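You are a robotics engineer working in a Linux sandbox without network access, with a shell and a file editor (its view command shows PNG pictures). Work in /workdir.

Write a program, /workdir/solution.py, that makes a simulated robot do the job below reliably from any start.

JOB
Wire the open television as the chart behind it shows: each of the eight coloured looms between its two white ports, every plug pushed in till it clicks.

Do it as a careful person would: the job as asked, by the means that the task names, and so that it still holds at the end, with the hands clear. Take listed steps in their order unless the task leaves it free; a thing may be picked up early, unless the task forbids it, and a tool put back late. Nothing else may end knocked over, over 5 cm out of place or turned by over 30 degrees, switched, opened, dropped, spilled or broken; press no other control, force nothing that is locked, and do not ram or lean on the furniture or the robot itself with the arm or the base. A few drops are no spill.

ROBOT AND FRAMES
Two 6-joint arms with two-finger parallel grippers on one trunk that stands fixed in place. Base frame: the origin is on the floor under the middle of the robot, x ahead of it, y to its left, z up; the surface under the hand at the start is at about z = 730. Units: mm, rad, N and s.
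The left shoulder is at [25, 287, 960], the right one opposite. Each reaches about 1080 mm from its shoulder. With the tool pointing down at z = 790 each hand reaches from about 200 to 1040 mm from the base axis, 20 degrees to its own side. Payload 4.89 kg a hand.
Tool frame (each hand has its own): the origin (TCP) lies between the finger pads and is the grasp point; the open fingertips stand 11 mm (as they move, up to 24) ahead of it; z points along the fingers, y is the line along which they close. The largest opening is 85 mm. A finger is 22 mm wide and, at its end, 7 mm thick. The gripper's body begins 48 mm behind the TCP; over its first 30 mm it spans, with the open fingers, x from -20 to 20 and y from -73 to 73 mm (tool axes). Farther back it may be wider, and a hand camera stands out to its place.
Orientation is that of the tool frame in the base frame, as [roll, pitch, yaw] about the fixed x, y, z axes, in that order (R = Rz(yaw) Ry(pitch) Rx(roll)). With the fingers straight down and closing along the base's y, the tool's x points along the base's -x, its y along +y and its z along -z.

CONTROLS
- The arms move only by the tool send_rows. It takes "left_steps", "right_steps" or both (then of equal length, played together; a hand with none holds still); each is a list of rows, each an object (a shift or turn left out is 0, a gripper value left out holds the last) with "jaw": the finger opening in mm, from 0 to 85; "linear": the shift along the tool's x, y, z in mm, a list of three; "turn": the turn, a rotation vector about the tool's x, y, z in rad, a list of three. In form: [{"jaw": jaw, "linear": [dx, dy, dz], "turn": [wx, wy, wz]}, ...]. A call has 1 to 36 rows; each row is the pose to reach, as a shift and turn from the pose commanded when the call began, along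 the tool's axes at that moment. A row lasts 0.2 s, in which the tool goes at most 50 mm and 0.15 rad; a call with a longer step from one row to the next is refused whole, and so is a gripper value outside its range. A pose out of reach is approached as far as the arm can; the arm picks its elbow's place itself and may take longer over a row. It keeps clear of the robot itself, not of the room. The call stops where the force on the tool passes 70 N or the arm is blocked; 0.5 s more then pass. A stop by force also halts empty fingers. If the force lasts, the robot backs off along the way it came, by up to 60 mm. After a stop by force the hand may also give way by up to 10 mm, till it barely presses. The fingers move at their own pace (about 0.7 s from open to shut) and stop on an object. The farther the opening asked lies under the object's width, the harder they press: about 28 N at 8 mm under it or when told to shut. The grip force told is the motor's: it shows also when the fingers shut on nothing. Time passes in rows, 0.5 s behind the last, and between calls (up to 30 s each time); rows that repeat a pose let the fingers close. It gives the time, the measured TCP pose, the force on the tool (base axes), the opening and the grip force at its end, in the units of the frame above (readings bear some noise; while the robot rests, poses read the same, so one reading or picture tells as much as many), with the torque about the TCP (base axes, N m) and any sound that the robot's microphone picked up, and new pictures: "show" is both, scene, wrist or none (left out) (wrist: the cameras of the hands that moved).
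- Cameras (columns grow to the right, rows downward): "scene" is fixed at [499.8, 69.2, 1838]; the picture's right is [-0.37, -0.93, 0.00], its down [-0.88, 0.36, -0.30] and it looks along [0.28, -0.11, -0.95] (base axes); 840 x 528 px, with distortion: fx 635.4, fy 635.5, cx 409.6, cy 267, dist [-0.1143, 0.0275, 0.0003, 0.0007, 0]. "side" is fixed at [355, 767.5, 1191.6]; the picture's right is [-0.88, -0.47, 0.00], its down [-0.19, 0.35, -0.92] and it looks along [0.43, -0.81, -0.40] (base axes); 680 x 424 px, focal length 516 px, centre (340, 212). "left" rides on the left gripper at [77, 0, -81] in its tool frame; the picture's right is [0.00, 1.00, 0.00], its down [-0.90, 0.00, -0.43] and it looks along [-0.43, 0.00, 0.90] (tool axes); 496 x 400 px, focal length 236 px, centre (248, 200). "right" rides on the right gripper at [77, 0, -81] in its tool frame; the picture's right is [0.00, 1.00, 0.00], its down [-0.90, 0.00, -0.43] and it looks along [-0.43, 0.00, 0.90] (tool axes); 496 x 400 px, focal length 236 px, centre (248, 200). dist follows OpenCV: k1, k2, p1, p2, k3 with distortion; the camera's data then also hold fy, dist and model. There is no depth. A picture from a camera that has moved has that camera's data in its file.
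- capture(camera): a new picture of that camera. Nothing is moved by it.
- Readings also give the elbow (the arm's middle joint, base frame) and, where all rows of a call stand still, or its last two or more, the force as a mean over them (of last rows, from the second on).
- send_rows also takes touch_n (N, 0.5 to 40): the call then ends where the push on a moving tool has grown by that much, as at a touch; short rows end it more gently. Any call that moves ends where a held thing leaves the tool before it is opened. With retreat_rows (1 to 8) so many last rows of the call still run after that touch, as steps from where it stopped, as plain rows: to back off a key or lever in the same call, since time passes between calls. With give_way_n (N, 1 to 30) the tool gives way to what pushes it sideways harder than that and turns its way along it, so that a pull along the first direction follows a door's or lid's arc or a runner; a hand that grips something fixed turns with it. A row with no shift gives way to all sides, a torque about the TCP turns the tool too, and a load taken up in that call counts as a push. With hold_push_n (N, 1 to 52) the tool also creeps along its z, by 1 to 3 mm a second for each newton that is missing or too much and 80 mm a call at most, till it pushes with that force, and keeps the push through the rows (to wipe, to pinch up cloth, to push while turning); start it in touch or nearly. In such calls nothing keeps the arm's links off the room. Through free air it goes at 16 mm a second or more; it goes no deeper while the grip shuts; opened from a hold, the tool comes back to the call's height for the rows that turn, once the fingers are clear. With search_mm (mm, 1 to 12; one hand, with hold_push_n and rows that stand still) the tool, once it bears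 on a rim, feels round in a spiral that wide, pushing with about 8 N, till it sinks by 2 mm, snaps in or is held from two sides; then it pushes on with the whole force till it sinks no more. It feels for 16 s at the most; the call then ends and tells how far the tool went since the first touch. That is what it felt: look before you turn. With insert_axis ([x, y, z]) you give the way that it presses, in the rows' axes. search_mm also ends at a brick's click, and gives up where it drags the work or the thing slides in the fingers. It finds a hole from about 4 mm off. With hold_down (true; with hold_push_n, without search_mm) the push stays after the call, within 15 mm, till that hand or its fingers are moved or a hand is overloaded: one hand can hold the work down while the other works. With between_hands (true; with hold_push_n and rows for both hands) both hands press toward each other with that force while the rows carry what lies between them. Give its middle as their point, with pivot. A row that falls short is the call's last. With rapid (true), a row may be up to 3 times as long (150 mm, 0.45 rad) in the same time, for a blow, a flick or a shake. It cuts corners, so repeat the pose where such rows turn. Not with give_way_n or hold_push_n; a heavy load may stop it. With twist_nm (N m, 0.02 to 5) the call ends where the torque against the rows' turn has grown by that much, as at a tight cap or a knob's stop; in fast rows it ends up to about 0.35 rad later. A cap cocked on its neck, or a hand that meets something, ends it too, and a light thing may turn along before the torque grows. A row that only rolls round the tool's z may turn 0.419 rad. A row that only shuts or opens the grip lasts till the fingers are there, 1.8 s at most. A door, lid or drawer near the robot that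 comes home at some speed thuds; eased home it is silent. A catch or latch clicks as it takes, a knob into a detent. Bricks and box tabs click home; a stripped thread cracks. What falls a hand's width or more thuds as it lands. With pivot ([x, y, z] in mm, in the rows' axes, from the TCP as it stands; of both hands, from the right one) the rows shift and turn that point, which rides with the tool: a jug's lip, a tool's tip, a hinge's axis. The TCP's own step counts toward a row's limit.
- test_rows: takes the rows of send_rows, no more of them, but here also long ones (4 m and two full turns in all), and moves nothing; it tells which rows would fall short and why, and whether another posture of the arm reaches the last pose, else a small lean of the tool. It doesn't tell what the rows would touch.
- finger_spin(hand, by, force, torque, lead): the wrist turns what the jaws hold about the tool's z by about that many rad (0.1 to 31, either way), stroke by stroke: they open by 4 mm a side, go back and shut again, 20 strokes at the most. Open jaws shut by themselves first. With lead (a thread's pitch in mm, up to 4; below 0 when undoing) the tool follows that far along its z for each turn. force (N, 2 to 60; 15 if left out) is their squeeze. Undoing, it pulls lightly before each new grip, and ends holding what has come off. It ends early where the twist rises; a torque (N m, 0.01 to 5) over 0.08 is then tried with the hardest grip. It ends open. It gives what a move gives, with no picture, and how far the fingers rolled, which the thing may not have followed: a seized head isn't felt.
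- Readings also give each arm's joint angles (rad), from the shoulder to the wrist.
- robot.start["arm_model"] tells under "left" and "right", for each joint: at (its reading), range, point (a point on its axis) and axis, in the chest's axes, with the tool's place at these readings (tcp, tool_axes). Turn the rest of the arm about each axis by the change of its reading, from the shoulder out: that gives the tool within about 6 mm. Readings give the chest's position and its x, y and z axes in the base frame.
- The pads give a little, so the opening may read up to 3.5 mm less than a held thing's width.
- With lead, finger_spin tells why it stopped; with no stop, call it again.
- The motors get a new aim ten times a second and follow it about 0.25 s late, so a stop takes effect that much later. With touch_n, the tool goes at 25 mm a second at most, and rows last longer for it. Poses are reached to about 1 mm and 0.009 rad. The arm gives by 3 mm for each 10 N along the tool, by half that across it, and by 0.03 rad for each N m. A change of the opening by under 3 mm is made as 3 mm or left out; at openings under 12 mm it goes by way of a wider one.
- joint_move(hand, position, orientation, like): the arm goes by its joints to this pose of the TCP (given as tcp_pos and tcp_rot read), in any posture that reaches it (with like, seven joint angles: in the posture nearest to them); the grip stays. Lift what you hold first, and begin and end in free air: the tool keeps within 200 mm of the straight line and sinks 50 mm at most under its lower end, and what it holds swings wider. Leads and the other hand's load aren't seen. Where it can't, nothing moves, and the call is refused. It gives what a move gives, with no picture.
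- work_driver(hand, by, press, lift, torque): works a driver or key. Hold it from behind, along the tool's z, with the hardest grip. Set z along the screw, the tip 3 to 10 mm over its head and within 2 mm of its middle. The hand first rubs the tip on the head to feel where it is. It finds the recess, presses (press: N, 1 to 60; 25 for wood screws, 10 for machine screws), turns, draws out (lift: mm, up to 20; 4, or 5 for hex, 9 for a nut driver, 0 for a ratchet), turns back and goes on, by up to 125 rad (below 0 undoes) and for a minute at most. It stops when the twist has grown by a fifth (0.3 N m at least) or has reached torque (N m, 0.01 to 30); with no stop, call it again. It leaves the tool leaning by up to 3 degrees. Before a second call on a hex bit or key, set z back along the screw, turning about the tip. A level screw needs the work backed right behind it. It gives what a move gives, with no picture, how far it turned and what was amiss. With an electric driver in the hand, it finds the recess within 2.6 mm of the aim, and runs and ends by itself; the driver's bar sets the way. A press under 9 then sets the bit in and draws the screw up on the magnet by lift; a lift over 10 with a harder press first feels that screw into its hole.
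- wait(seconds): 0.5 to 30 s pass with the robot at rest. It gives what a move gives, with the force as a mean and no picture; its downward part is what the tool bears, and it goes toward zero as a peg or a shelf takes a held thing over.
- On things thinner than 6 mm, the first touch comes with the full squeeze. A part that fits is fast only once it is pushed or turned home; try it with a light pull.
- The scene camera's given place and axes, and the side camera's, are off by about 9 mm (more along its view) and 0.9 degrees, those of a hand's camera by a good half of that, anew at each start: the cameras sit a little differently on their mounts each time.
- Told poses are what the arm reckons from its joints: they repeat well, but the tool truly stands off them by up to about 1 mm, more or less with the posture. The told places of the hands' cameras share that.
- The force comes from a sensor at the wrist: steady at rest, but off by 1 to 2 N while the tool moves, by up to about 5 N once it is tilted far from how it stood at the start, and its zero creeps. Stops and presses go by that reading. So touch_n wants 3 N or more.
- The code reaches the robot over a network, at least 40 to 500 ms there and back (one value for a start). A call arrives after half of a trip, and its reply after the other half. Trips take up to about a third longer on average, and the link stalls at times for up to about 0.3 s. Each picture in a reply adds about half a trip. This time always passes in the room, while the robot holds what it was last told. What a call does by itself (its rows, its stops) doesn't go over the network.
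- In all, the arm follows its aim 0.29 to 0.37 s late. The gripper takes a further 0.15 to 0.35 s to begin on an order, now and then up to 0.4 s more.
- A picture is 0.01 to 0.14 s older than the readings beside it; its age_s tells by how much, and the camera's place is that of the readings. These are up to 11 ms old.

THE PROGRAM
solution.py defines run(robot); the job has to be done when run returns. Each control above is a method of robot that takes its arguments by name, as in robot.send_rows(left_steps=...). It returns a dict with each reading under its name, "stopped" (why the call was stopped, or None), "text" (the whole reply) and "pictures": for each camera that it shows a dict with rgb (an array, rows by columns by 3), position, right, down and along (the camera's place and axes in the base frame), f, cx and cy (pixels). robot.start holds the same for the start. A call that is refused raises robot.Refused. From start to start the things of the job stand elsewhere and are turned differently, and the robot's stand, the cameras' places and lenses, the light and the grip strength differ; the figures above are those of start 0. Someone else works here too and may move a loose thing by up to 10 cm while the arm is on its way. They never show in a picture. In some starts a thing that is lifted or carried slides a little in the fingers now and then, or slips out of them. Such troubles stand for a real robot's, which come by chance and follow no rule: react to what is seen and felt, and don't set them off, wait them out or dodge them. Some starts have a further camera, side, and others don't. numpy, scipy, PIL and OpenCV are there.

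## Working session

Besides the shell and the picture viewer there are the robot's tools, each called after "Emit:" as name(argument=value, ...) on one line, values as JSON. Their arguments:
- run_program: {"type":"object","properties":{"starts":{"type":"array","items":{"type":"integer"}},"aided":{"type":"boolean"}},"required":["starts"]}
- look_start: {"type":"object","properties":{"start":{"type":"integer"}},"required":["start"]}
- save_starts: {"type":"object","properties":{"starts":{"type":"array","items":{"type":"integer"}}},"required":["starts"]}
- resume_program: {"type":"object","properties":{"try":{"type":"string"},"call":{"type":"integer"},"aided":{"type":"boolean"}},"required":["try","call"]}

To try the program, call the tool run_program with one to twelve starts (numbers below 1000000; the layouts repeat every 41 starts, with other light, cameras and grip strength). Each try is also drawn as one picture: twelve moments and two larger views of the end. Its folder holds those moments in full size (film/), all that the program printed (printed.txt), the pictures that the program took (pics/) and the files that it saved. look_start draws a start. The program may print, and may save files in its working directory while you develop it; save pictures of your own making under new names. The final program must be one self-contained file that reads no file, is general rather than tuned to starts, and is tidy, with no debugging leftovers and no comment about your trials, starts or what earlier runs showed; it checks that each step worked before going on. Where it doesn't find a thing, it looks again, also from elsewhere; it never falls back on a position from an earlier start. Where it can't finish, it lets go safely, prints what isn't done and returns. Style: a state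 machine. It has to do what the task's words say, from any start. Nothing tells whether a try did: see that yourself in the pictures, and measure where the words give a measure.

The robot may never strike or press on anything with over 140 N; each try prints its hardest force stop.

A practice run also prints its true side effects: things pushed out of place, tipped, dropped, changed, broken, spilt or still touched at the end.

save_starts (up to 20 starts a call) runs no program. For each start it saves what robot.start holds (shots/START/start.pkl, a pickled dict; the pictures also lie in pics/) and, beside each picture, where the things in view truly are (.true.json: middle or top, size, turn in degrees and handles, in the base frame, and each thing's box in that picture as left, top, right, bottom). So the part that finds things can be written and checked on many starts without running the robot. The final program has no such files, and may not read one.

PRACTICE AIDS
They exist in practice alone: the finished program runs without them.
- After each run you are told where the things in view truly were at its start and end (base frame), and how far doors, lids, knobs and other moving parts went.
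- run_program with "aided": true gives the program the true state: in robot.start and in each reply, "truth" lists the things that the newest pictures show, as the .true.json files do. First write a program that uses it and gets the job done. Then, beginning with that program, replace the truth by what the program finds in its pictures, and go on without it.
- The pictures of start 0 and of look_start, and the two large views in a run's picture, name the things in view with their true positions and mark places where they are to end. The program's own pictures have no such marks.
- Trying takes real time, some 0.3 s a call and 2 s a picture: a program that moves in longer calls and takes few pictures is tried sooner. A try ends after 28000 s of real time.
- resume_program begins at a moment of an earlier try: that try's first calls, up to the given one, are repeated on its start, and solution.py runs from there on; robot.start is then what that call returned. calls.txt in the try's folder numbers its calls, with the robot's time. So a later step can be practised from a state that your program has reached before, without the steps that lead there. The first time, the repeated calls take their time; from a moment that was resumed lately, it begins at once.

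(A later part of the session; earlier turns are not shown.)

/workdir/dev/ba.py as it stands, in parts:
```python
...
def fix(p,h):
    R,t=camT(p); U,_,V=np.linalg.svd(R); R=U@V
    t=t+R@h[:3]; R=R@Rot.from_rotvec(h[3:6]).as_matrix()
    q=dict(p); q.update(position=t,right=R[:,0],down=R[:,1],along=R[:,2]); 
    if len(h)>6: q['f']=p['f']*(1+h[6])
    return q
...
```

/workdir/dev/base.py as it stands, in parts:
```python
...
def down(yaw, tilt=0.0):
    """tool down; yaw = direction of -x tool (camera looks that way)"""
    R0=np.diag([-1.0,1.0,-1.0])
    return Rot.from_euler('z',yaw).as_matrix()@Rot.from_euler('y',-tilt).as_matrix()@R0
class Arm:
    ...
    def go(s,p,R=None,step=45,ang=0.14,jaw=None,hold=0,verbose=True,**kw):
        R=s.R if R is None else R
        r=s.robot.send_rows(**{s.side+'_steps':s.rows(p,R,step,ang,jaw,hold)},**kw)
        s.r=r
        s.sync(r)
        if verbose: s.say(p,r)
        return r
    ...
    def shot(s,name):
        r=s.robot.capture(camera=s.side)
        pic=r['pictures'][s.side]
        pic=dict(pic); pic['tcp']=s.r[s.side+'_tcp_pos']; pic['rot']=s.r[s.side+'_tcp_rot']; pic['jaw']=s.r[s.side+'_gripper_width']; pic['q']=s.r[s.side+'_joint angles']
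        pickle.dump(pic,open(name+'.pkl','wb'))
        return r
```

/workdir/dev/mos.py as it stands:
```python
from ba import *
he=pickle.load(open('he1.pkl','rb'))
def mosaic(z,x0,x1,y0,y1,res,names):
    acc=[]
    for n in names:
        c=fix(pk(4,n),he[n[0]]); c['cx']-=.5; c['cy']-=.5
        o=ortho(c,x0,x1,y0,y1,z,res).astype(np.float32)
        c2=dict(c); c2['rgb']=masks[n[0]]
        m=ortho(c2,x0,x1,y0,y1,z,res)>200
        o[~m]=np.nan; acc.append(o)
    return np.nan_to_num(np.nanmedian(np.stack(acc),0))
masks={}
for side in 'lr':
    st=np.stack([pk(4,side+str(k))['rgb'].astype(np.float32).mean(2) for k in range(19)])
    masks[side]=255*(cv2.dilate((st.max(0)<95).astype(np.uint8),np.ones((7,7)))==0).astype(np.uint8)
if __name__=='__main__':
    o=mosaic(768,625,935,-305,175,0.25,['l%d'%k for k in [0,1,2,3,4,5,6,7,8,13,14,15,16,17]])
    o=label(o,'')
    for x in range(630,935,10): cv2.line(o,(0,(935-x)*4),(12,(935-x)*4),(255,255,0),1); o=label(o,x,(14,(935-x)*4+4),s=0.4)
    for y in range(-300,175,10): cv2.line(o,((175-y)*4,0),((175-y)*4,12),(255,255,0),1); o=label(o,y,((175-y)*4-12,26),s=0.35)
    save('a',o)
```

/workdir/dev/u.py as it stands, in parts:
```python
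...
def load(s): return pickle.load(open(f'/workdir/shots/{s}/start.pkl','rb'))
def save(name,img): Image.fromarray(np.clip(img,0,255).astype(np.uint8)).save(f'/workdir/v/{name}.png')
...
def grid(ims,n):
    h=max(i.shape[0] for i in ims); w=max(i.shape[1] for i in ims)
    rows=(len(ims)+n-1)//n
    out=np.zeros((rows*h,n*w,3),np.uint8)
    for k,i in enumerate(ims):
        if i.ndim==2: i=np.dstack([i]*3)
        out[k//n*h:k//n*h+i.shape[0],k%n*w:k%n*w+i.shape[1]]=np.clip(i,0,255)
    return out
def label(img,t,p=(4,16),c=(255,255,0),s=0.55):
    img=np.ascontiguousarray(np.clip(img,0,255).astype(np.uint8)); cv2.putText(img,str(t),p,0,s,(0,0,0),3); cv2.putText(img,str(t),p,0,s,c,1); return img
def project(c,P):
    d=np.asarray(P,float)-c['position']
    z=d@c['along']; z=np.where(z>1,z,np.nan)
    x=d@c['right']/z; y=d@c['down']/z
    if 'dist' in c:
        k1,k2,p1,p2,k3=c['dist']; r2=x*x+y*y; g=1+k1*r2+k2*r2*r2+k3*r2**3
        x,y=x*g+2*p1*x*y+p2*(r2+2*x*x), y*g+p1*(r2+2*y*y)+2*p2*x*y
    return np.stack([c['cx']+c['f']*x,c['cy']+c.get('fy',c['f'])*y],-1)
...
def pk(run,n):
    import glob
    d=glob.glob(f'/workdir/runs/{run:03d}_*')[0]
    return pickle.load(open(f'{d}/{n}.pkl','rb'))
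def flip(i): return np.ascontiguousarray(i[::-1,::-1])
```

View /workdir/v/a.png

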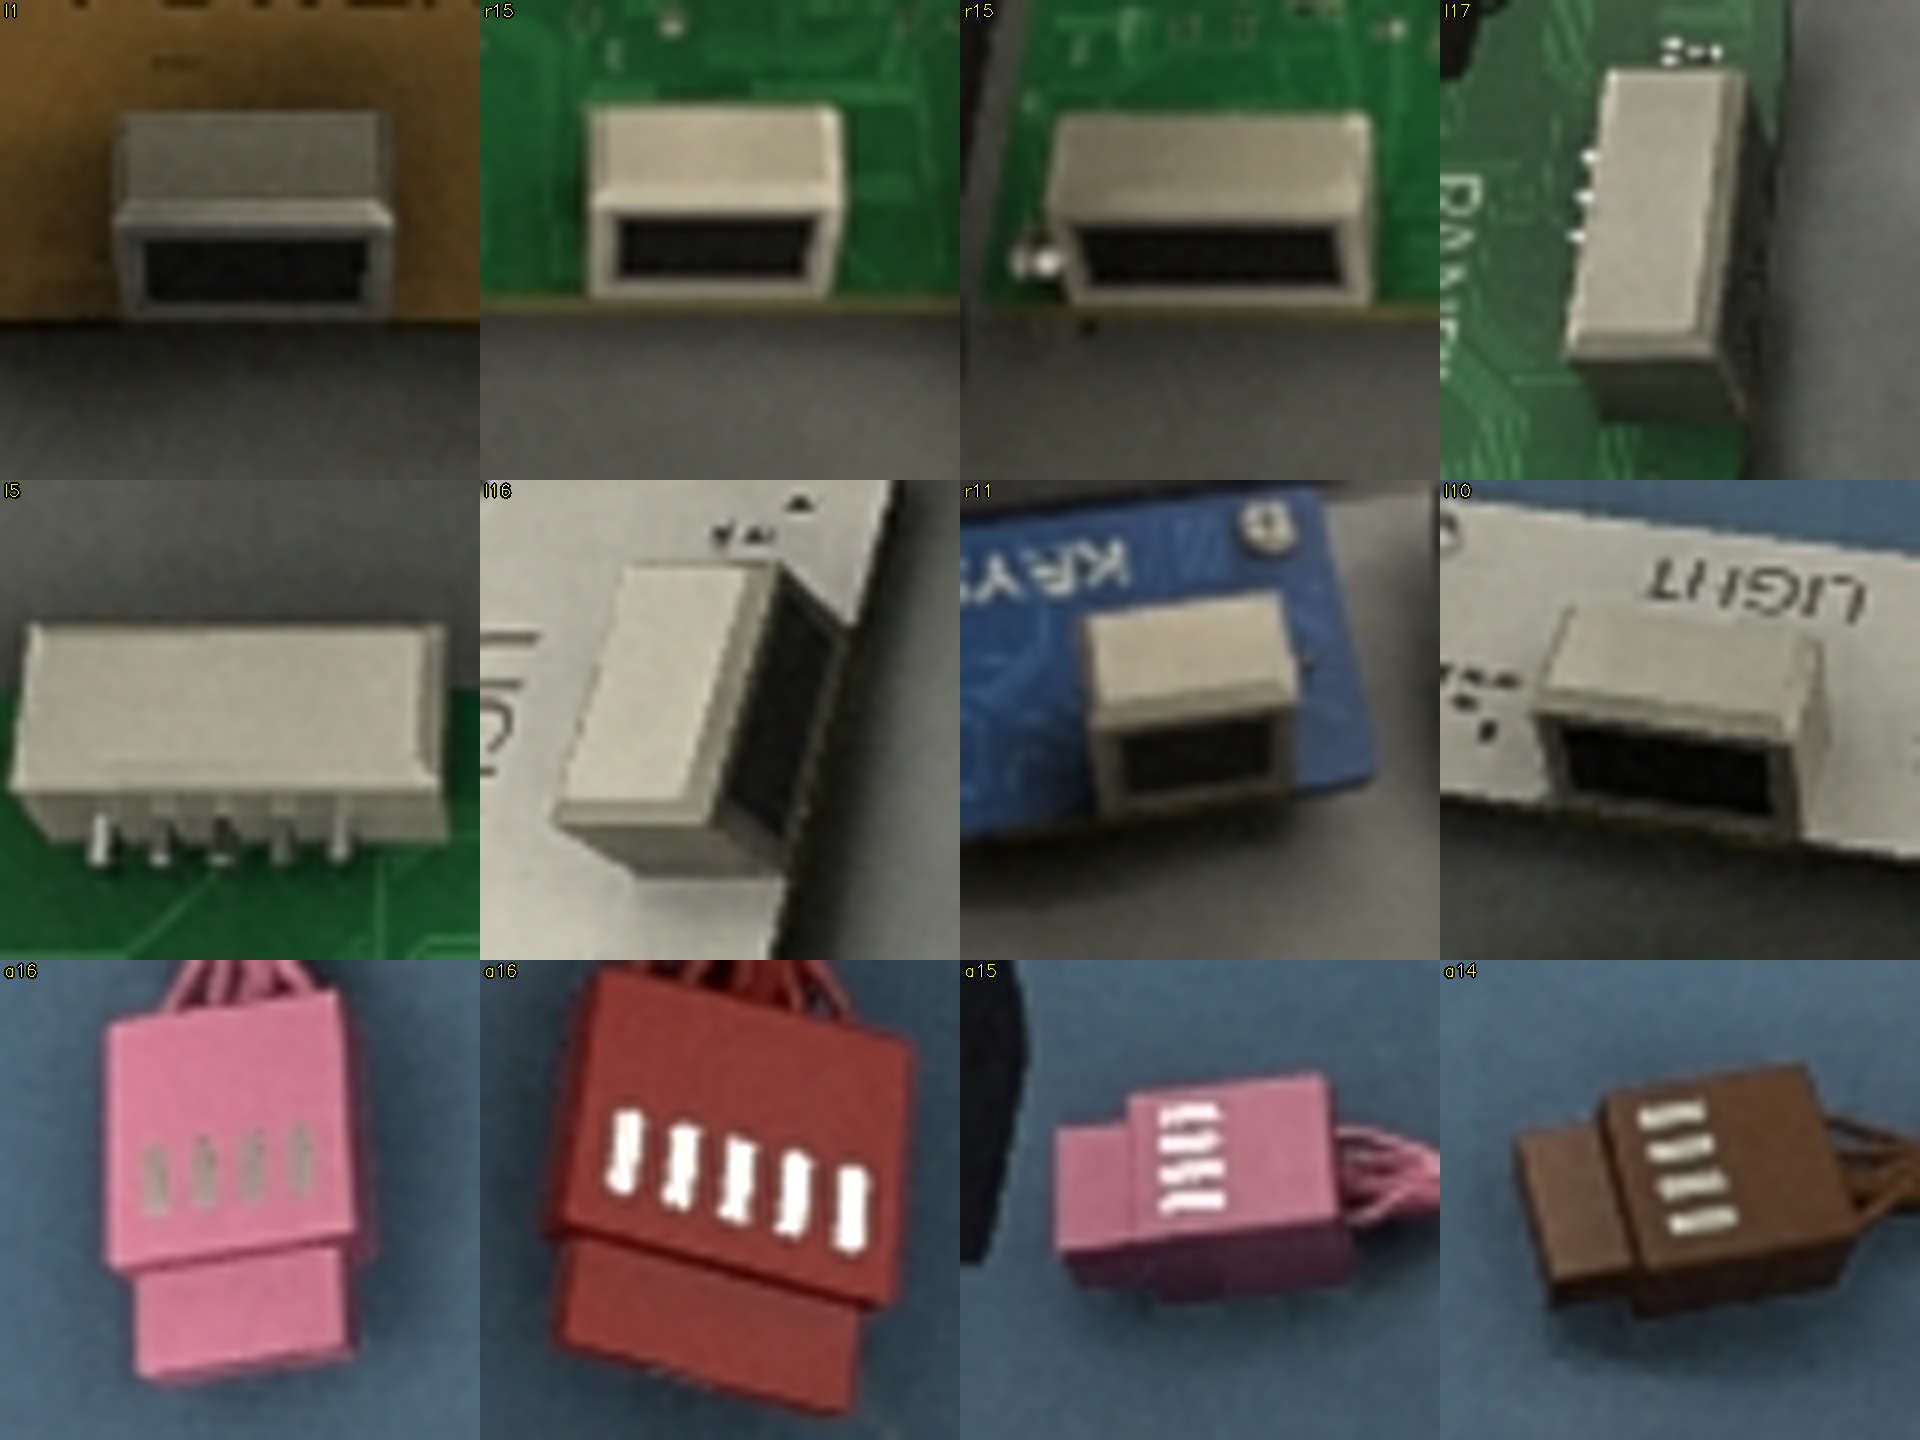

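```bash
cd /workdir/dev; cat > meas.py <<'E'
from ba import *
from scipy.ndimage import map_coordinates
from mos import masks
he=pickle.load(open('he1.pkl','rb'))
O=np.array([784.2,-65.2,0])
# port: X,Y of the mouth's middle, outward dir, plug width
ports={'brownA':(8.8,151,(-1,0),17),'redA':(109,84.7,(0,-1),22),'orangeA':(66,84.7,(0,-1),17),'pinkA':(25,84.7,(0,-1),17),
'redB':(109,-75,(0,1),22),'orangeB':(69,-75,(0,1),17),'blueB':(31,-75,(0,1),22),'greenB':(8.8,-105,(-1,0),12),'yellowB':(8.8,-150,(-1,0),12),'purpleB':(8.8,-194,(-1,0),12),
'brownF':(-97,186,(1,0),17),'greenF':(-97,97,(1,0),12),'pinkF':(-97,39.7,(1,0),17),'blueF':(-97,-37,(1,0),22),'yellowF':(-97,-97,(1,0),12),'purpleF':(-97,-177,(1,0),12)}
boards={'power':(8.3,126.8,84.2,211.2),'main':(8.3,126.8,-211.5,-74.3),'switch':(-126.7,-96.7,161,211),'light':(-126.7,-96.7,7.7,71.7),'panel':(-126.7,-96.7,-70,-4),'keys':(-126.7,-96.7,-211.5,-161.6)}
par={'zb':768.,'H':11.5,'D':8.5,'dW':2.5,'bev':1.,'mw':-2.,'m0':1.8,'m1':9.2}
for k,(x,y,d,w) in ports.items(): par[k+'x']=x; par[k+'y']=y
for k,b in boards.items():
    for i in range(4): par[k+str(i)]=b[i]
for w in (12,17,22): par['w%d'%w]=w
names=list(par)
Z=np.array([0,0,1.])
def segs(p):
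    S=[]  # a,b,inward,normal for visibility, kind
    for k in boards:
        x0,x1,y0,y1=[p[k+str(i)] for i in range(4)]; z=p['zb']
        for a,b,n in [((x0,y0+4),(x0,y1-4),(-1,0)),((x1,y0+4),(x1,y1-4),(1,0)),((x0+4,y0),(x1-4,y0),(0,-1)),((x0+4,y1),(x1-4,y1),(0,1))]:
            n=np.array([*n,0.]); S.append((np.array([*a,z]),np.array([*b,z]),-n,-n,'b',12))
    for k,(_,_,d,w) in ports.items():
        w=p['w%d'%w]; n=np.array([*d,0.]); s=np.cross(Z,n); c=np.array([p[k+'x'],p[k+'y'],p['zb']])
        P=lambda a,b,h: c+a*n+b*s+h*Z
        m=(w+p['mw'])/2; W=(w+p['dW'])/2; H=p['H']; D=p['D']; bv=p['bev']
        S+=[(P(0,-m+1,p['m0']),P(0,m-1,p['m0']),Z,n,'m',6),(P(0,-m+1,p['m1']),P(0,m-1,p['m1']),-Z,n,'m',6)]
        for g in (-1,1): S.append((P(0,g*m,p['m0']+1.5),P(0,g*m,p['m1']-1.5),-g*s,n,'m',4))
        if k=='pinkF': continue
        S+=[(P(-D+bv,-W+2,H),P(-D+bv,W-2,H),n,n+0.1*Z*0,'t',6)]
        S+=[(P(-bv,-W+2,H),P(-bv,W-2,H),-n,-n,'t',6)]
        for g in (-1,1):
            S.append((P(-2,g*(W-bv),H),P(-D+2,g*(W-bv),H),-g*s,-g*s,'s',4))
            S.append((P(0,g*W,2),P(0,g*W,H-3),-g*s,n-g*s,'v',4))
    return S
def pts(p):
    out=[[],[],[],[],[]]
    for a,b,i,n,k,m in segs(p):
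        t=np.linspace(0,1,m)[:,None]; out[0].append(a+(b-a)*t); out[1]+=[(b-a)/np.linalg.norm(b-a)]*m; out[2]+=[i]*m; out[3]+=[n]*m; out[4]+=[k]*m
    return [np.concatenate(out[0])+O]+[np.array(o) for o in out[1:]]
N=['l%d'%k for k in range(19)]+['r%d'%k for k in range(19)]
C0=[fix(pk(4,n),he[n[0]]) for n in N]
def find(c,side,p,r):
    P,T,I,V,K=pts(p); uv=project(c,P); t=project(c,P+T*.1)-uv; t/=np.linalg.norm(t,axis=1,keepdims=True); n=t[:,::-1]*[1,-1]
    n*=np.sign(np.sum(n*(project(c,P+I*.1)-uv),1))[:,None]
    e=c['position']-P; dist=np.linalg.norm(e,axis=1); e/=dist[:,None]; cs=np.sum(e*V,1)
    vis=np.where(K=='m',cs>0.35,np.where(K=='b',cs>-0.02,np.where(K=='v',(cs>0.3),np.where(K=='t',cs>0.55,cs>0.55))))
    ok=vis&np.isfinite(uv).all(1)&(uv[:,0]>6)&(uv[:,0]<490)&(uv[:,1]>6)&(uv[:,1]<394)&(dist<260)
    idx=np.where(ok)[0]; idx=idx[masks[side][uv[idx,1].astype(int),uv[idx,0].astype(int)]>0]
    s=np.arange(-r-1,r+1.01,0.25); q=uv[idx,None]+s[None,:,None]*n[idx,None]-0.5
    img=c['rgb'].astype(float)
    prof=np.stack([sum(map_coordinates(img[...,ch],[q[...,1]+o*t[idx,None,1],q[...,0]+o*t[idx,None,0]],order=1) for o in(-1,0,1))/3 for ch in range(3)],-1)
    g=prof[:,4:]-prof[:,:-4]; s=s[2:-2]
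    lum=g@[.3,.5,.2]; k=K[idx][:,None]
    sc=np.where(k=='m',-lum,np.where(k=='b',np.linalg.norm(g,axis=2),lum))
    j=sc.argmax(1); good=(j>1)&(j<len(s)-2)&(sc.max(1)>12)
    w=np.clip(sc-0.6*sc.max(1,keepdims=True),0,None)*(abs(s[None]-s[j][:,None])<1.3)
    off=(w*s).sum(1)/(w.sum(1)+1e-9)
    idx=idx[good]; return idx,n[idx],uv[idx]+off[good,None]*n[idx]
if __name__=='__main__':
    x=np.concatenate([[par[k] for k in names],np.zeros(6*len(N))]); x0=x.copy(); m=len(names)
    for r in [4,3,2,1.5,1.5]:
        p=dict(zip(names,x)); H=x[m:].reshape(-1,6)
        obs=[find(fix(c,h),n[0],p,r) for c,h,n in zip(C0,H,N)]
        for it in range(4):
            p=dict(zip(names,x)); H=x[m:].reshape(-1,6); P=pts(p)[0]
            dP=[(pts({**p,k:p[k]+.01})[0]-P)/.01 for k in names]
            A=np.diag(np.concatenate([np.full(m,1/9.),np.tile([1/.6**2]*3+[1/.002**2]*3,len(N))])); b=-A@(x-x0); E=[]
            for i,(c,h,(idx,n,uv)) in enumerate(zip(C0,H,obs)):
                f=lambda c,P: np.sum((project(c,P)-uv)*n,1)
                cc=fix(c,h); e=f(cc,P[idx]); J=np.zeros((len(idx),len(x)))
                for j in range(m): J[:,j]=(f(cc,P[idx]+dP[j][idx]*.01)-e)/.01
                for j in range(6):
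                    d=np.zeros(6); d[j]=1e-4; J[:,m+6*i+j]=(f(fix(c,h+d),P[idx])-e)/1e-4
                w=1/(1+(e/.4)**2)/.4**2; A+=J.T@(J*w[:,None]); b-=J.T@(w*e); E.append(e)
            x=x+np.linalg.solve(A,b)
        E=np.concatenate(E); print(r,len(E),np.median(abs(E)))
    p=dict(zip(names,x)); print({k:round(float(v),2) for k,v in p.items()}); H=x[m:].reshape(-1,6); print(np.round(H[:19].mean(0),4),np.round(H[19:].mean(0),4),np.round(H.std(0),4))
    pickle.dump((p,H),open('model.pkl','wb'))
E
python3 -W ignore meas.py
```

```text
4 4362 0.1659511639276839
3 4327 0.1530902672606723
2 4308 0.14252080125189986
1.5 4243 0.13519635294497878
1.5 4232 0.13440580014661324
{'zb': 768.13, 'H': 10.89, 'D': 10.32, 'dW': 2.54, 'bev': 0.94, 'mw': -1.47, 'm0': 1.75, 'm1': 9.6, 'brownAx': 9.05, 'brownAy': 149.4, 'redAx': 107.01, 'redAy': 84.43, 'orangeAx': 64.8, 'orangeAy': 84.47, 'pinkAx': 24.84, 'pinkAy': 84.38, 'redBx': 107.16, 'redBy': -75.61, 'orangeBx': 68.99, 'orangeBy': -75.71, 'blueBx': 31.02, 'blueBy': -75.67, 'greenBx': 8.83, 'greenBy': -104.81, 'yellowBx': 8.69, 'yellowBy': -149.69, 'purpleBx': 8.6, 'purpleBy': -194.64, 'brownFx': -97.12, 'brownFy': 186.56, 'greenFx': -97.06, 'greenFy': 95.52, 'pinkFx': -97.09, 'pinkFy': 39.69, 'blueFx': -97.02, 'blueFy': -37.81, 'yellowFx': -97.03, 'yellowFy': -96.88, 'purpleFx': -96.84, 'purpleFy': -176.67, 'power0': 9.03, 'power1': 128.41, 'power2': 84.43, 'power3': 211.27, 'main0': 9.11, 'main1': 126.81, 'main2': -214.56, 'main3': -75.35, 'switch0': -127.22, 'switch1': -96.9, 'switch2': 161.35, 'switch3': 211.33, 'light0': -127.14, 'light1': -96.9, 'light2': 7.25, 'light3': 71.41, 'panel0': -127.06, 'panel1': -96.99, 'panel2': -70.63, 'panel3': -4.83, 'keys0': -126.95, 'keys1': -97.1, 'keys2': -212.28, 'keys3': -162.76, 'w12':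 12.63, 'w17': 17.13, 'w22': 21.8}
[ 0.004   0.0112 -0.4728 -0.0011 -0.0008  0.0012] [-0.0412  0.1041  0.5328  0.0007  0.0006 -0.0011] [0.4756 0.4071 0.6161 0.0018 0.0017 0.0018]
```

```bash
cd /workdir; cat >> dev/base.py <<'E'
def cap(robot,cam,name):
    r=robot.capture(camera=cam); pickle.dump(dict(r['pictures'][cam]),open(name+'.pkl','wb')); return r
def tr(r,col):
    for t in r.get('truth',[]):
        if col in t['name'] and 'plug' in t['name']: print('   truth',t)
def d2(a): return np.array([np.cos(a),np.sin(a),0])
TV0=np.array([784.2,-65.75,0])
E
cat > dev/e3.py <<'E'
def run(robot):
    L=Arm(robot,'left'); Rr=Arm(robot,'right')
    Rr.go([560,-330,900],down(np.radians(55),np.radians(30)))
    a=np.radians(8); c=np.array([657,318,735.])+9*d2(a)
    L.go([c[0],c[1],800],down(a),jaw=32,hold=1)
    L.go([c[0],c[1],770],down(a),hold=1); L.shot('g0')
    L.go([c[0],c[1],745],down(a),touch_n=4,step=3)
    L.go(L.p+[0,0,1.5],L.R,hold=1)
    L.go(L.p,L.R,jaw=0,hold=3); r=L.shot('g1'); tr(r,'pink')
    L.go(L.p+[0,0,60],L.R,hold=1); r=cap(robot,'side','s0'); tr(r,'pink')
    L.go(L.p+[0,0,60],L.R,hold=1); r=cap(robot,'side','s1'); tr(r,'pink')
    L.go(L.p+[0,0,120],L.R,hold=1); r=cap(robot,'side','s2'); tr(r,'pink'); L.shot('g2')
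    port=TV0+[-97,40,773.7]
    pre=port+[21.5+6,0,17.5]
    L.go([pre[0]+40,pre[1],1000],down(0),hold=3); r=cap(robot,'side','s3'); tr(r,'pink'); Rr.shot('h3')
    L.go([pre[0]+40,pre[1],920],down(0),hold=3); r=cap(robot,'side','s4'); tr(r,'pink'); Rr.shot('h4')
    L.go([pre[0]+20,pre[1],860],down(0),hold=3); r=cap(robot,'side','s5'); tr(r,'pink'); Rr.shot('h5')
    L.go(pre,down(0),hold=3); L.go(pre,down(0),hold=1); r=cap(robot,'side','s6'); tr(r,'pink'); Rr.shot('h6'); L.shot('g6')
    for k in range(16):
        r=L.go(L.p*[1,0,0]+[-1,pre[1],pre[2]] if k<1 else L.p+[-1,0,0],L.R,hold=2)
        if np.linalg.norm(r['left_contact_force'])>40: break
    r=L.shot('g7'); tr(r,'pink')
    L.go(L.p,L.R,jaw=32,hold=3)
    L.go(L.p+[0,0,60],L.R,hold=1);r=L.shot('g8'); tr(r,'pink')
E
cat dev/base.py dev/e3.py > solution.py
```

```text
(no output)
```

Emit:
run_program(starts=[0], aided=true)

```text
start 0: the program ran to its end; ended at 50 s after 49 calls; force stops 0; side effects: none; picture: runs/005_start0/film.png
truly, at the start (base frame, mm): red loom middle [734.0, 220.0, 732.0]; red plug middle [643.0, 243.0, 735.0], turned 75.0 degrees; red plug middle [825.0, 196.0, 735.0], turned -105.0 degrees; orange loom middle [709.0, -483.0, 732.0]; orange plug middle [627.0, -438.0, 735.0], turned 61.0 degrees; orange plug middle [792.0, -528.0, 735.0], turned -119.0 degrees; pink loom middle [750.0, 332.0, 732.0]; pink plug middle [657.0, 318.0, 735.0], turned 98.0 degrees; pink plug middle [844.0, 345.0, 735.0], turned -82.0 degrees; brown loom middle [828.0, 402.0, 732.0]; brown plug middle [745.0, 387.0, 735.0], turned 100.0 degrees; brown plug middle [911.0, 417.0, 735.0], turned -80.0 degrees; blue loom middle [920.0, -361.0, 732.0]; blue plug middle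 [836.0, -319.0, 735.0], turned 65.0 degrees; blue plug middle [1003.0, -405.0, 735.0], turned -118.0 degrees; green loom middle [867.0, 303.0, 732.0]
truly, at the end (base frame, mm): red loom middle [734.0, 220.0, 732.0]; red plug middle [643.0, 243.0, 735.0], turned 75.0 degrees; red plug middle [825.0, 196.0, 735.0], turned -105.0 degrees; orange loom middle [709.0, -483.0, 732.0]; orange plug middle [627.0, -438.0, 735.0], turned 61.0 degrees; orange plug middle [792.0, -528.0, 735.0], turned -119.0 degrees; pink loom middle [794.0, -22.0, 767.0]; pink plug middle [700.0, -25.0, 765.0], turned 90.0 degrees; pink plug middle [886.0, -17.0, 766.0], turned -86.0 degrees; brown loom middle [828.0, 402.0, 732.0]; brown plug middle [745.0, 387.0, 735.0], turned 100.0 degrees; brown plug middle [911.0, 417.0, 735.0], turned -80.0 degrees; blue loom middle [920.0, -361.0, 732.0]; blue plug middle [836.0, -319.0, 735.0], turned 65.0 degrees; blue plug middle [1003.0, -405.0, 735.0], turned -118.0 degrees; green loom middle [867.0, 303.0, 732.0]
] [-3.14, -0.004, 3.138] F [0.3, 0.2, 0.2] T [-0.04, -0.05, -0.03] w 16.8 28.2 stop None {}
left t 34.3 aim [707.2 -26.3 790.9] at [708.1, -26.1, 791.0] [-3.138, 0.0, 3.14] F [3.3, -0.8, -0.1] T [-0.05, -0.03, 0.02] w 16.8 28.3 stop None {}
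left t 35.6 aim [707.1 -26.1 791. ] at [708.0, -26.1, 791.1] [-3.138, 0.004, -3.142] F [6.7, -0.8, -0.7] T [0.01, -0.11, 0.02] w 16.8 27.3 stop None {}
left t 36.8 aim [707.  -26.1 791.1] at [708.0, -26.0, 791.1] [-3.138, 0.004, -3.142] F [6.7, -0.9, -1.0] T [0.03, -0.11, 0.02] w 16.8 28.1 stop None {}
left t 38.1 aim [707.  -26.  791.1] at [707.9, -26.0, 791.1] [-3.138, 0.007, -3.141] F [9.4, -2.0, -1.6] T [0.0, -0.16, 0.07] w 16.8 27.3 stop None {}
left t 39.4 aim [706.9 -26.  791.1] at [707.8, -26.0, 791.3] [-3.138, 0.012, -3.14] F [12.8, -1.2, -2.1] T [0.0, -0.28, 0.1] w 16.8 28.1 stop None {}
left t 40.7 aim [706.8 -26.  791.3] at [707.7, -25.9, 791.3] [-3.136, 0.016, -3.14] F [16.0, -2.6, -2.8] T [-0.03, -0.31, 0.04] w 16.8 27.4 stop None {}
left t 42.0 aim [706.7 -25.9 791.3] at [707.8, -25.7, 791.5] [-3.135, 0.019, -3.141] F [18.5, -4.1, -3.8] T [-0.05, -0.42, 0.03] w 16.8 27.5 stop None {}
left t 43.2 aim [706.8 -25.7 791.5] at [707.8, -25.7, 791.6] [-3.136, 0.021, 3.142] F [21.1, -2.7, -2.0] T [-0.06, -0.48, 0.0] w 16.8 27.7 stop None {}
left t 44.5 aim [706.8 -25.7 791.6] at [707.7, -25.6, 791.7] [-3.135, 0.024, -3.141] F [24.1, -4.3, -2.4] T [-0.07, -0.55, 0.07] w 16.8 27.4 stop None {}
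left t 45.8 aim [706.7 -25.6 791.7] at [707.6, -25.6, 791.8] [-3.135, 0.03, -3.142] F [27.7, -3.6, -2.8] T [-0.1, -0.66, 0.01] w 16.8 28.0 stop None {}
   truth {'name': 'pink plug', 'centre': [699.0, -26.0, 772.0], 'size': [17.0, 10.0, 25.0], 'yaw': 90.0, 'tilt': 88, 'foot_top_z': [766.0, 777.0]}
   truth {'name': 'pink plug', 'centre': [886.0, -17.0, 766.0], 'size': [17.0, 10.0, 25.0], 'yaw': -86.0, 'tilt': 74, 'foot_top_z': [758.0, 775.0]}
left t 48.2 aim [707.6 -25.6 791.8] at [707.1, -25.5, 792.5] [-3.135, 0.03, -3.142] F [-0.1, 0.4, -0.2] T [-0.08, -0.03, -0.03] w 32.0 0.1 stop None {}
left t 49.5 aim [707.1 -25.5 852.5] at [700.3, -26.1, 851.4] [-3.14, 0.0, -3.141] F [0.6, 0.0, 0.4] T [-0.02, 0.06, -0.03] w 32.0 0.0 stop None {}
   truth {'name': 'pink plug', 'centre': [700.0, -25.0, 765.0], 'size': [17.0, 10.0, 25.0], 'yaw': 90.0, 'tilt': 89, 'foot_top_z': [760.0, 770.0]}
   truth {'name': 'pink plug', 'centre': [886.0, -17.0, 766.0], 'size': [17.0, 10.0, 25.0], 'yaw': -86.0, 'tilt': 74, 'foot_top_z': [758.0, 775.0]}
```

```bash
cd /workdir; head -42 runs/005_start0/printed.txt | cut -c1-200; cd dev; python3 -c "
from u import *
ims=[label(pk(5,'s%d'%k)['rgb'][:400,60:556],'s%d'%k) for k in range(5)]+[label(flip(pk(5,k)['rgb']),k) for k in ['h3','h4','h5','h6','g0','g1','g2','g6','g7','g8']]
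save('a',grid(ims,4))
"
```

```text
right t 2.3 aim [ 560 -330  900] at [560.0, -329.8, 900.9] [-3.138, 0.529, -2.182] F [0.0, 1.7, -1.3] T [-0.12, -0.04, -0.02] w 85.0 0.0 stop None {}
left t 4.8 aim [665.9 319.3 800. ] at [665.8, 319.4, 800.3] [-3.141, 0.002, -3.002] F [-1.3, -0.6, 1.0] T [0.09, -0.21, -0.02] w 32.0 0.1 stop None {}
left t 5.9 aim [665.9 319.3 770. ] at [665.8, 319.4, 770.0] [3.14, 0.002, -3.002] F [0.6, -0.2, 0.3] T [0.01, 0.05, -0.01] w 32.0 0.0 stop None {}
left t 8.2 aim [665.9 319.3 745. ] at [666.0, 319.5, 753.1] [3.14, 0.002, -3.002] F [0.5, -0.2, 1.3] T [0.0, 0.05, -0.01] w 32.0 0.1 stop stopped in row 8 (left hand): the force on the tool changed by
left t 9.2 aim [666.  319.5 754.6] at [665.8, 319.3, 754.8] [3.14, 0.002, -3.002] F [1.1, -0.7, -0.1] T [0.09, 0.13, 0.0] w 32.0 0.1 stop None {}
left t 11.1 aim [665.8 319.3 754.8] at [665.8, 319.3, 754.9] [3.14, 0.002, -3.002] F [0.8, -0.7, 0.2] T [0.09, 0.08, -0.01] w 17.2 27.9 stop None {}
   truth {'name': 'pink plug', 'centre': [657.0, 318.0, 735.0], 'size': [17.0, 10.0, 25.0], 'yaw': 98.0, 'tilt': 90, 'foot_top_z': [730.0, 740.0]}
   truth {'name': 'pink plug', 'centre': [844.0, 345.0, 735.0], 'size': [17.0, 10.0, 25.0], 'yaw': -82.0, 'tilt': 90, 'foot_top_z': [730.0, 740.0]}
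left t 12.5 aim [665.8 319.3 814.9] at [665.9, 319.3, 814.5] [-3.14, -0.005, -3.002] F [0.7, -0.5, -0.2] T [0.07, 0.06, -0.01] w 17.2 28.2 stop None {}
   truth {'name': 'pink plug', 'centre': [657.0, 318.0, 795.0], 'size': [17.0, 10.0, 25.0], 'yaw': 98.0, 'tilt': 90, 'foot_top_z': [790.0, 800.0]}
   truth {'name': 'pink plug', 'centre': [833.0, 344.0, 736.0], 'size': [17.0, 10.0, 25.0], 'yaw': -83.0, 'tilt': 74, 'foot_top_z': [728.0, 745.0]}
left t 13.8 aim [665.9 319.3 874.5] at [665.9, 319.2, 874.5] [-3.14, -0.005, -3.002] F [0.2, -0.3, 0.1] T [0.01, 0.0, -0.02] w 16.8 27.7 stop None {}
   truth {'name': 'pink plug', 'centre': [657.0, 318.0, 855.0], 'size': [17.0, 10.0, 25.0], 'yaw': 98.0, 'tilt': 90, 'foot_top_z': [850.0, 860.0]}
   truth {'name': 'pink plug', 'centre': [799.0, 339.0, 741.0], 'size': [17.0, 10.0, 25.0], 'yaw': -83.0, 'tilt': 40, 'foot_top_z': [729.0, 754.0]}
left t 15.4 aim [665.9 319.2 994.5] at [666.0, 319.3, 994.9] [-3.14, -0.005, -3.002] F [0.2, -0.6, 0.2] T [0.08, -0.03, -0.01] w 16.8 27.8 stop None {}
   truth {'name': 'pink plug', 'centre': [657.0, 318.0, 975.0], 'size': [17.0, 10.0, 25.0], 'yaw': 98.0, 'tilt': 90, 'foot_top_z': [970.0, 980.0]}
   truth {'name': 'pink plug', 'centre': [754.0, 335.0, 829.0], 'size': [17.0, 10.0, 25.0], 'yaw': -76.0, 'tilt': 15, 'foot_top_z': [815.0, 842.0]}
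left t 18.4 aim [ 754.7  -25.8 1000. ] at [754.5, -26.0, 999.1] [3.14, 0.002, 3.14] F [0.1, -0.7, 0.0] T [0.09, 0.0, -0.01] w 16.8 28.1 stop None {}
   truth {'name': 'pink plug', 'centre': [746.0, -26.0, 979.0], 'size': [17.0, 10.0, 25.0], 'yaw': 90.0, 'tilt': 90, 'foot_top_z': [974.0, 984.0]}
   truth {'name': 'pink plug', 'centre': [816.0, -31.0, 823.0], 'size': [17.0, 10.0, 25.0], 'yaw': -85.0, 'tilt': 5, 'foot_top_z': [809.0, 836.0]}
left t 20.3 aim [754.7 -25.8 920. ] at [754.4, -25.9, 919.9] [3.14, 0.002, 3.14] F [0.0, -0.7, 0.4] T [0.07, -0.02, 0.01] w 16.8 28.3 stop None {}
   truth {'name': 'pink plug', 'centre': [746.0, -26.0, 900.0], 'size': [17.0, 10.0, 25.0], 'yaw': 90.0, 'tilt': 90, 'foot_top_z': [895.0, 905.0]}
   truth {'name': 'pink plug', 'centre': [824.0, -21.0, 772.0], 'size': [17.0, 10.0, 25.0], 'yaw': -84.0, 'tilt': 28, 'foot_top_z': [759.0, 786.0]}
left t 22.1 aim [734.7 -25.8 860. ] at [735.1, -25.7, 860.2] [3.14, 0.002, 3.14] F [0.0, -0.1, 1.0] T [0.01, -0.03, -0.02] w 16.8 27.7 stop None {}
   truth {'name': 'pink plug', 'centre': [726.0, -26.0, 840.0], 'size': [17.0, 10.0, 25.0], 'yaw': 90.0, 'tilt': 90, 'foot_top_z': [835.0, 845.0]}
   truth {'name': 'pink plug', 'centre': [828.0, -21.0, 771.0], 'size': [17.0, 10.0, 25.0], 'yaw': -84.0, 'tilt': 47, 'foot_top_z': [759.0, 783.0]}
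left t 24.0 aim [714.7 -25.8 791.2] at [714.5, -25.8, 791.3] [-3.14, -0.003, -3.136] F [0.1, -0.4, 0.1] T [0.02, 0.01, -0.03] w 16.8 27.7 stop None {}
left t 25.0 aim [714.7 -25.8 791.2] at [714.5, -25.9, 791.3] [-3.14, -0.004, 3.138] F [0.3, -0.5, 0.0] T [0.04, 0.03, -0.04] w 16.8 27.7 stop None {}
   truth {'name': 'pink plug', 'centre': [706.0, -26.0, 772.0], 'size': [17.0, 10.0, 25.0], 'yaw': 90.0, 'tilt': 90, 'foot_top_z': [767.0, 777.0]}
   truth {'name': 'pink plug', 'centre': [892.0, -16.0, 766.0], 'size': [17.0, 10.0, 25.0], 'yaw': -86.0, 'tilt': 75, 'foot_top_z': [758.0, 774.0]}
left t 26.6 aim [713.5 -25.8 791.2] at [713.4, -25.3, 791.4] [-3.14, -0.004, 3.138] F [0.0, 0.2, 0.2] T [-0.07, -0.02, -0.02] w 16.8 28.0 stop None {}
left t 27.9 aim [712.4 -25.3 791.4] at [712.5, -26.1, 791.2] [-3.14, -0.004, 3.138] F [0.1, -0.5, 0.5] T [0.04, 0.0, -0.01] w 16.8 27.7 stop None {}
left t 29.1 aim [711.5 -26.1 791.2] at [711.4, -25.6, 791.1] [-3.14, -0.004, 3.138] F [0.5, -0.9, 1.1] T [0.11, 0.05, -0.01] w 16.8 27.5 stop None {}
left t 30.4 aim [710.4 -25.6 791.1] at [710.3, -26.1, 791.1] [-3.14, -0.004, 3.138] F [-0.1, -0.7, 0.8] T [0.06, -0.03, -0.01] w 16.8 27.2 stop None {}
left t 31.7 aim [709.3 -26.1 791.1] at [709.5, -25.4, 791.1] [-3.14, -0.004, 3.138] F [0.3, -0.3, 0.2] T [0.03, 0.01, -0.02] w 16.8 27.5 stop None {}
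left t 33.0 aim [708.5 -25.4 791.1] at [708.2, -26.3, 790.9] [-3.14, -0.004, 3.138] F [0.3, 0.2, 0.2] T [-0.04, -0.05, -0.03] w 16.8 28.2 stop None {}
left t 34.3 aim [707.2 -26.3 790.9] at [708.1, -26.1, 791.0] [-3.138, 0.0, 3.14] F [3.3, -0.8, -0.1] T [-0.05, -0.03, 0.02] w 16.8 28.3 stop None {}
left t 35.6 aim [707.1 -26.1 791. ] at [708.0, -26.1, 791.1] [-3.138, 0.004, -3.142] F [6.7, -0.8, -0.7] T [0.01, -0.11, 0.02] w 16.8 27.3 stop None {}
left t 36.8 aim [707.  -26.1 791.1] at [708.0, -26.0, 791.1] [-3.138, 0.004, -3.142] F [6.7, -0.9, -1.0] T [0.03, -0.11, 0.02] w 16.8 28.1 stop None {}
left t 38.1 aim [707.  -26.  791.1] at [707.9, -26.0, 791.1] [-3.138, 0.007, -3.141] F [9.4, -2.0, -1.6] T [0.0, -0.16, 0.07] w 16.8 27.3 stop None {}
left t 39.4 aim [706.9 -26.  791.1] at [707.8, -26.0, 791.3] [-3.138, 0.012, -3.14] F [12.8, -1.2, -2.1] T [0.0, -0.28, 0.1] w 16.8 28.1 stop None {}
left t 40.7 aim [706.8 -26.  791.3] at [707.7, -25.9, 791.3] [-3.136, 0.016, -3.14] F [16.0, -2.6, -2.8] T [-0.03, -0.31, 0.04] w 16.8 27.4 stop None {}
```

View /workdir/v/a.png

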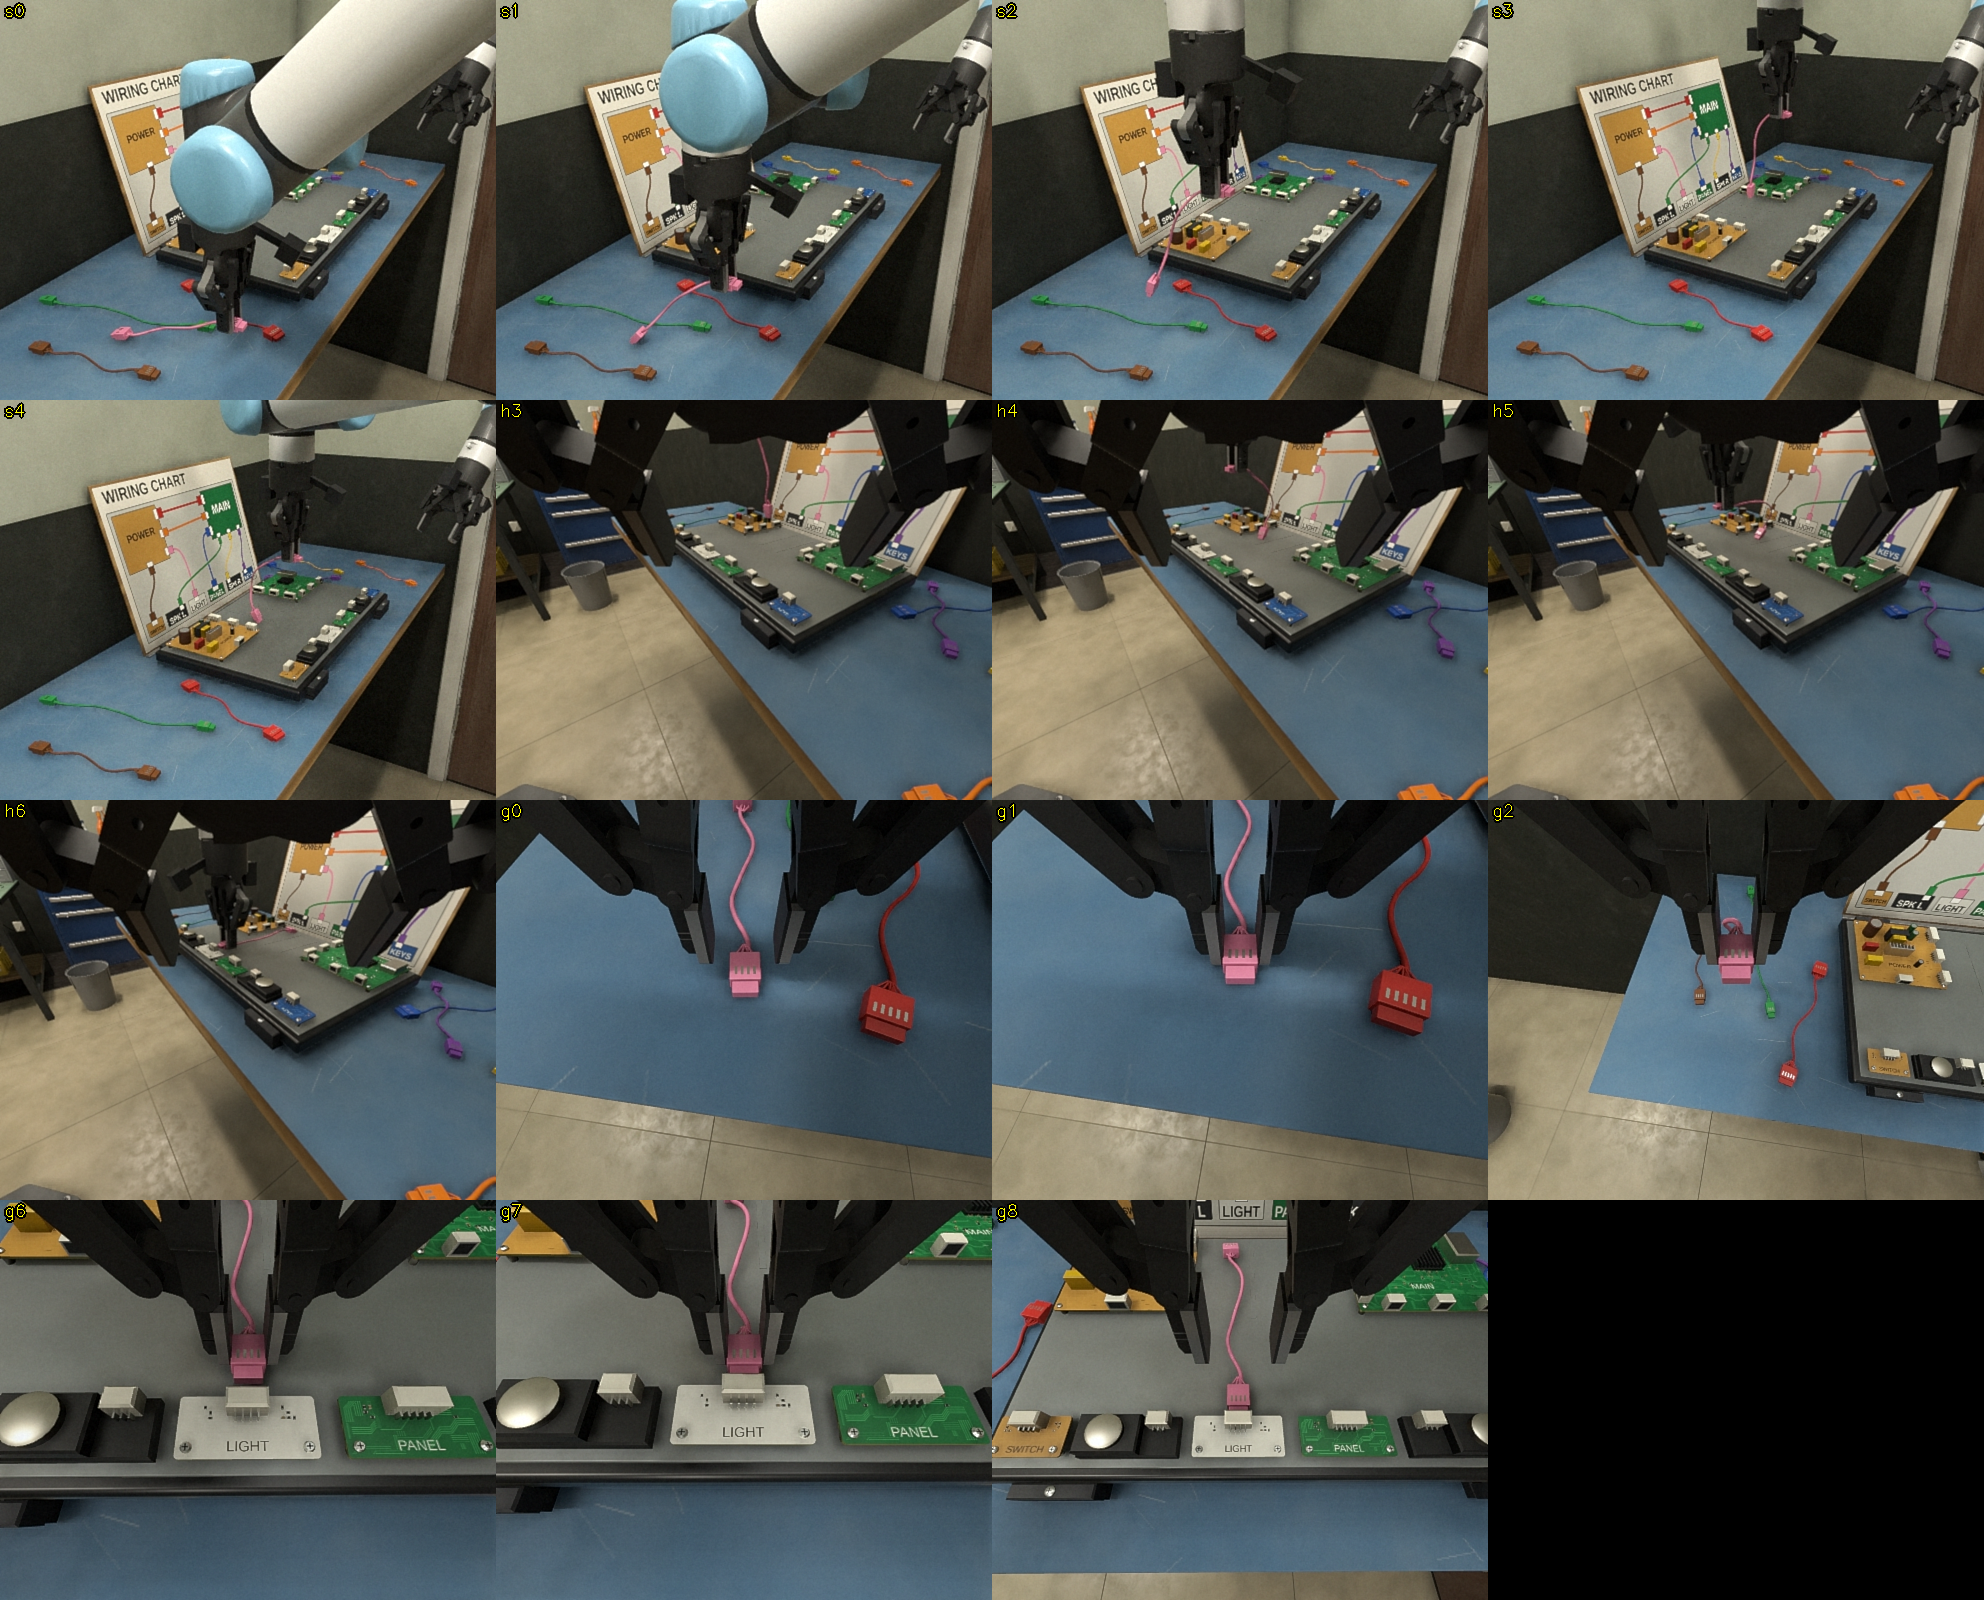

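```bash
cd /workdir; sed -n 22,30p runs/005_start0/calls.txt; cat > dev/e4.py <<'E'
def run(robot):
    L=Arm(robot,'left'); Rr=Arm(robot,'right')
    port=TV0+[-97,40,773.7]
    pre=port+[21.5+3,0,19.8]
    L.go(pre,down(0),hold=1); L.go(pre,down(0),hold=1)
    for k in range(20):
        r=L.go(L.p+[-1,0,0],L.R,hold=2)
        if np.linalg.norm(r['left_contact_force'])>35: break
    r=L.shot('g7'); tr(r,'pink')
    for k in range(20):
        r=L.go(L.p+[1.5,0,0],L.R,hold=2)
        if np.linalg.norm(r['left_contact_force'])>45: break
    r=L.shot('g8'); tr(r,'pink')
E
cat dev/base.py dev/e4.py > solution.py
```

```text
22 22.1 s send_rows
23 22.2 s capture
24 22.2 s capture
25 24.0 s send_rows
26 25.0 s send_rows
27 25.1 s capture
28 25.2 s capture
29 25.3 s capture
30 26.6 s send_rows
```

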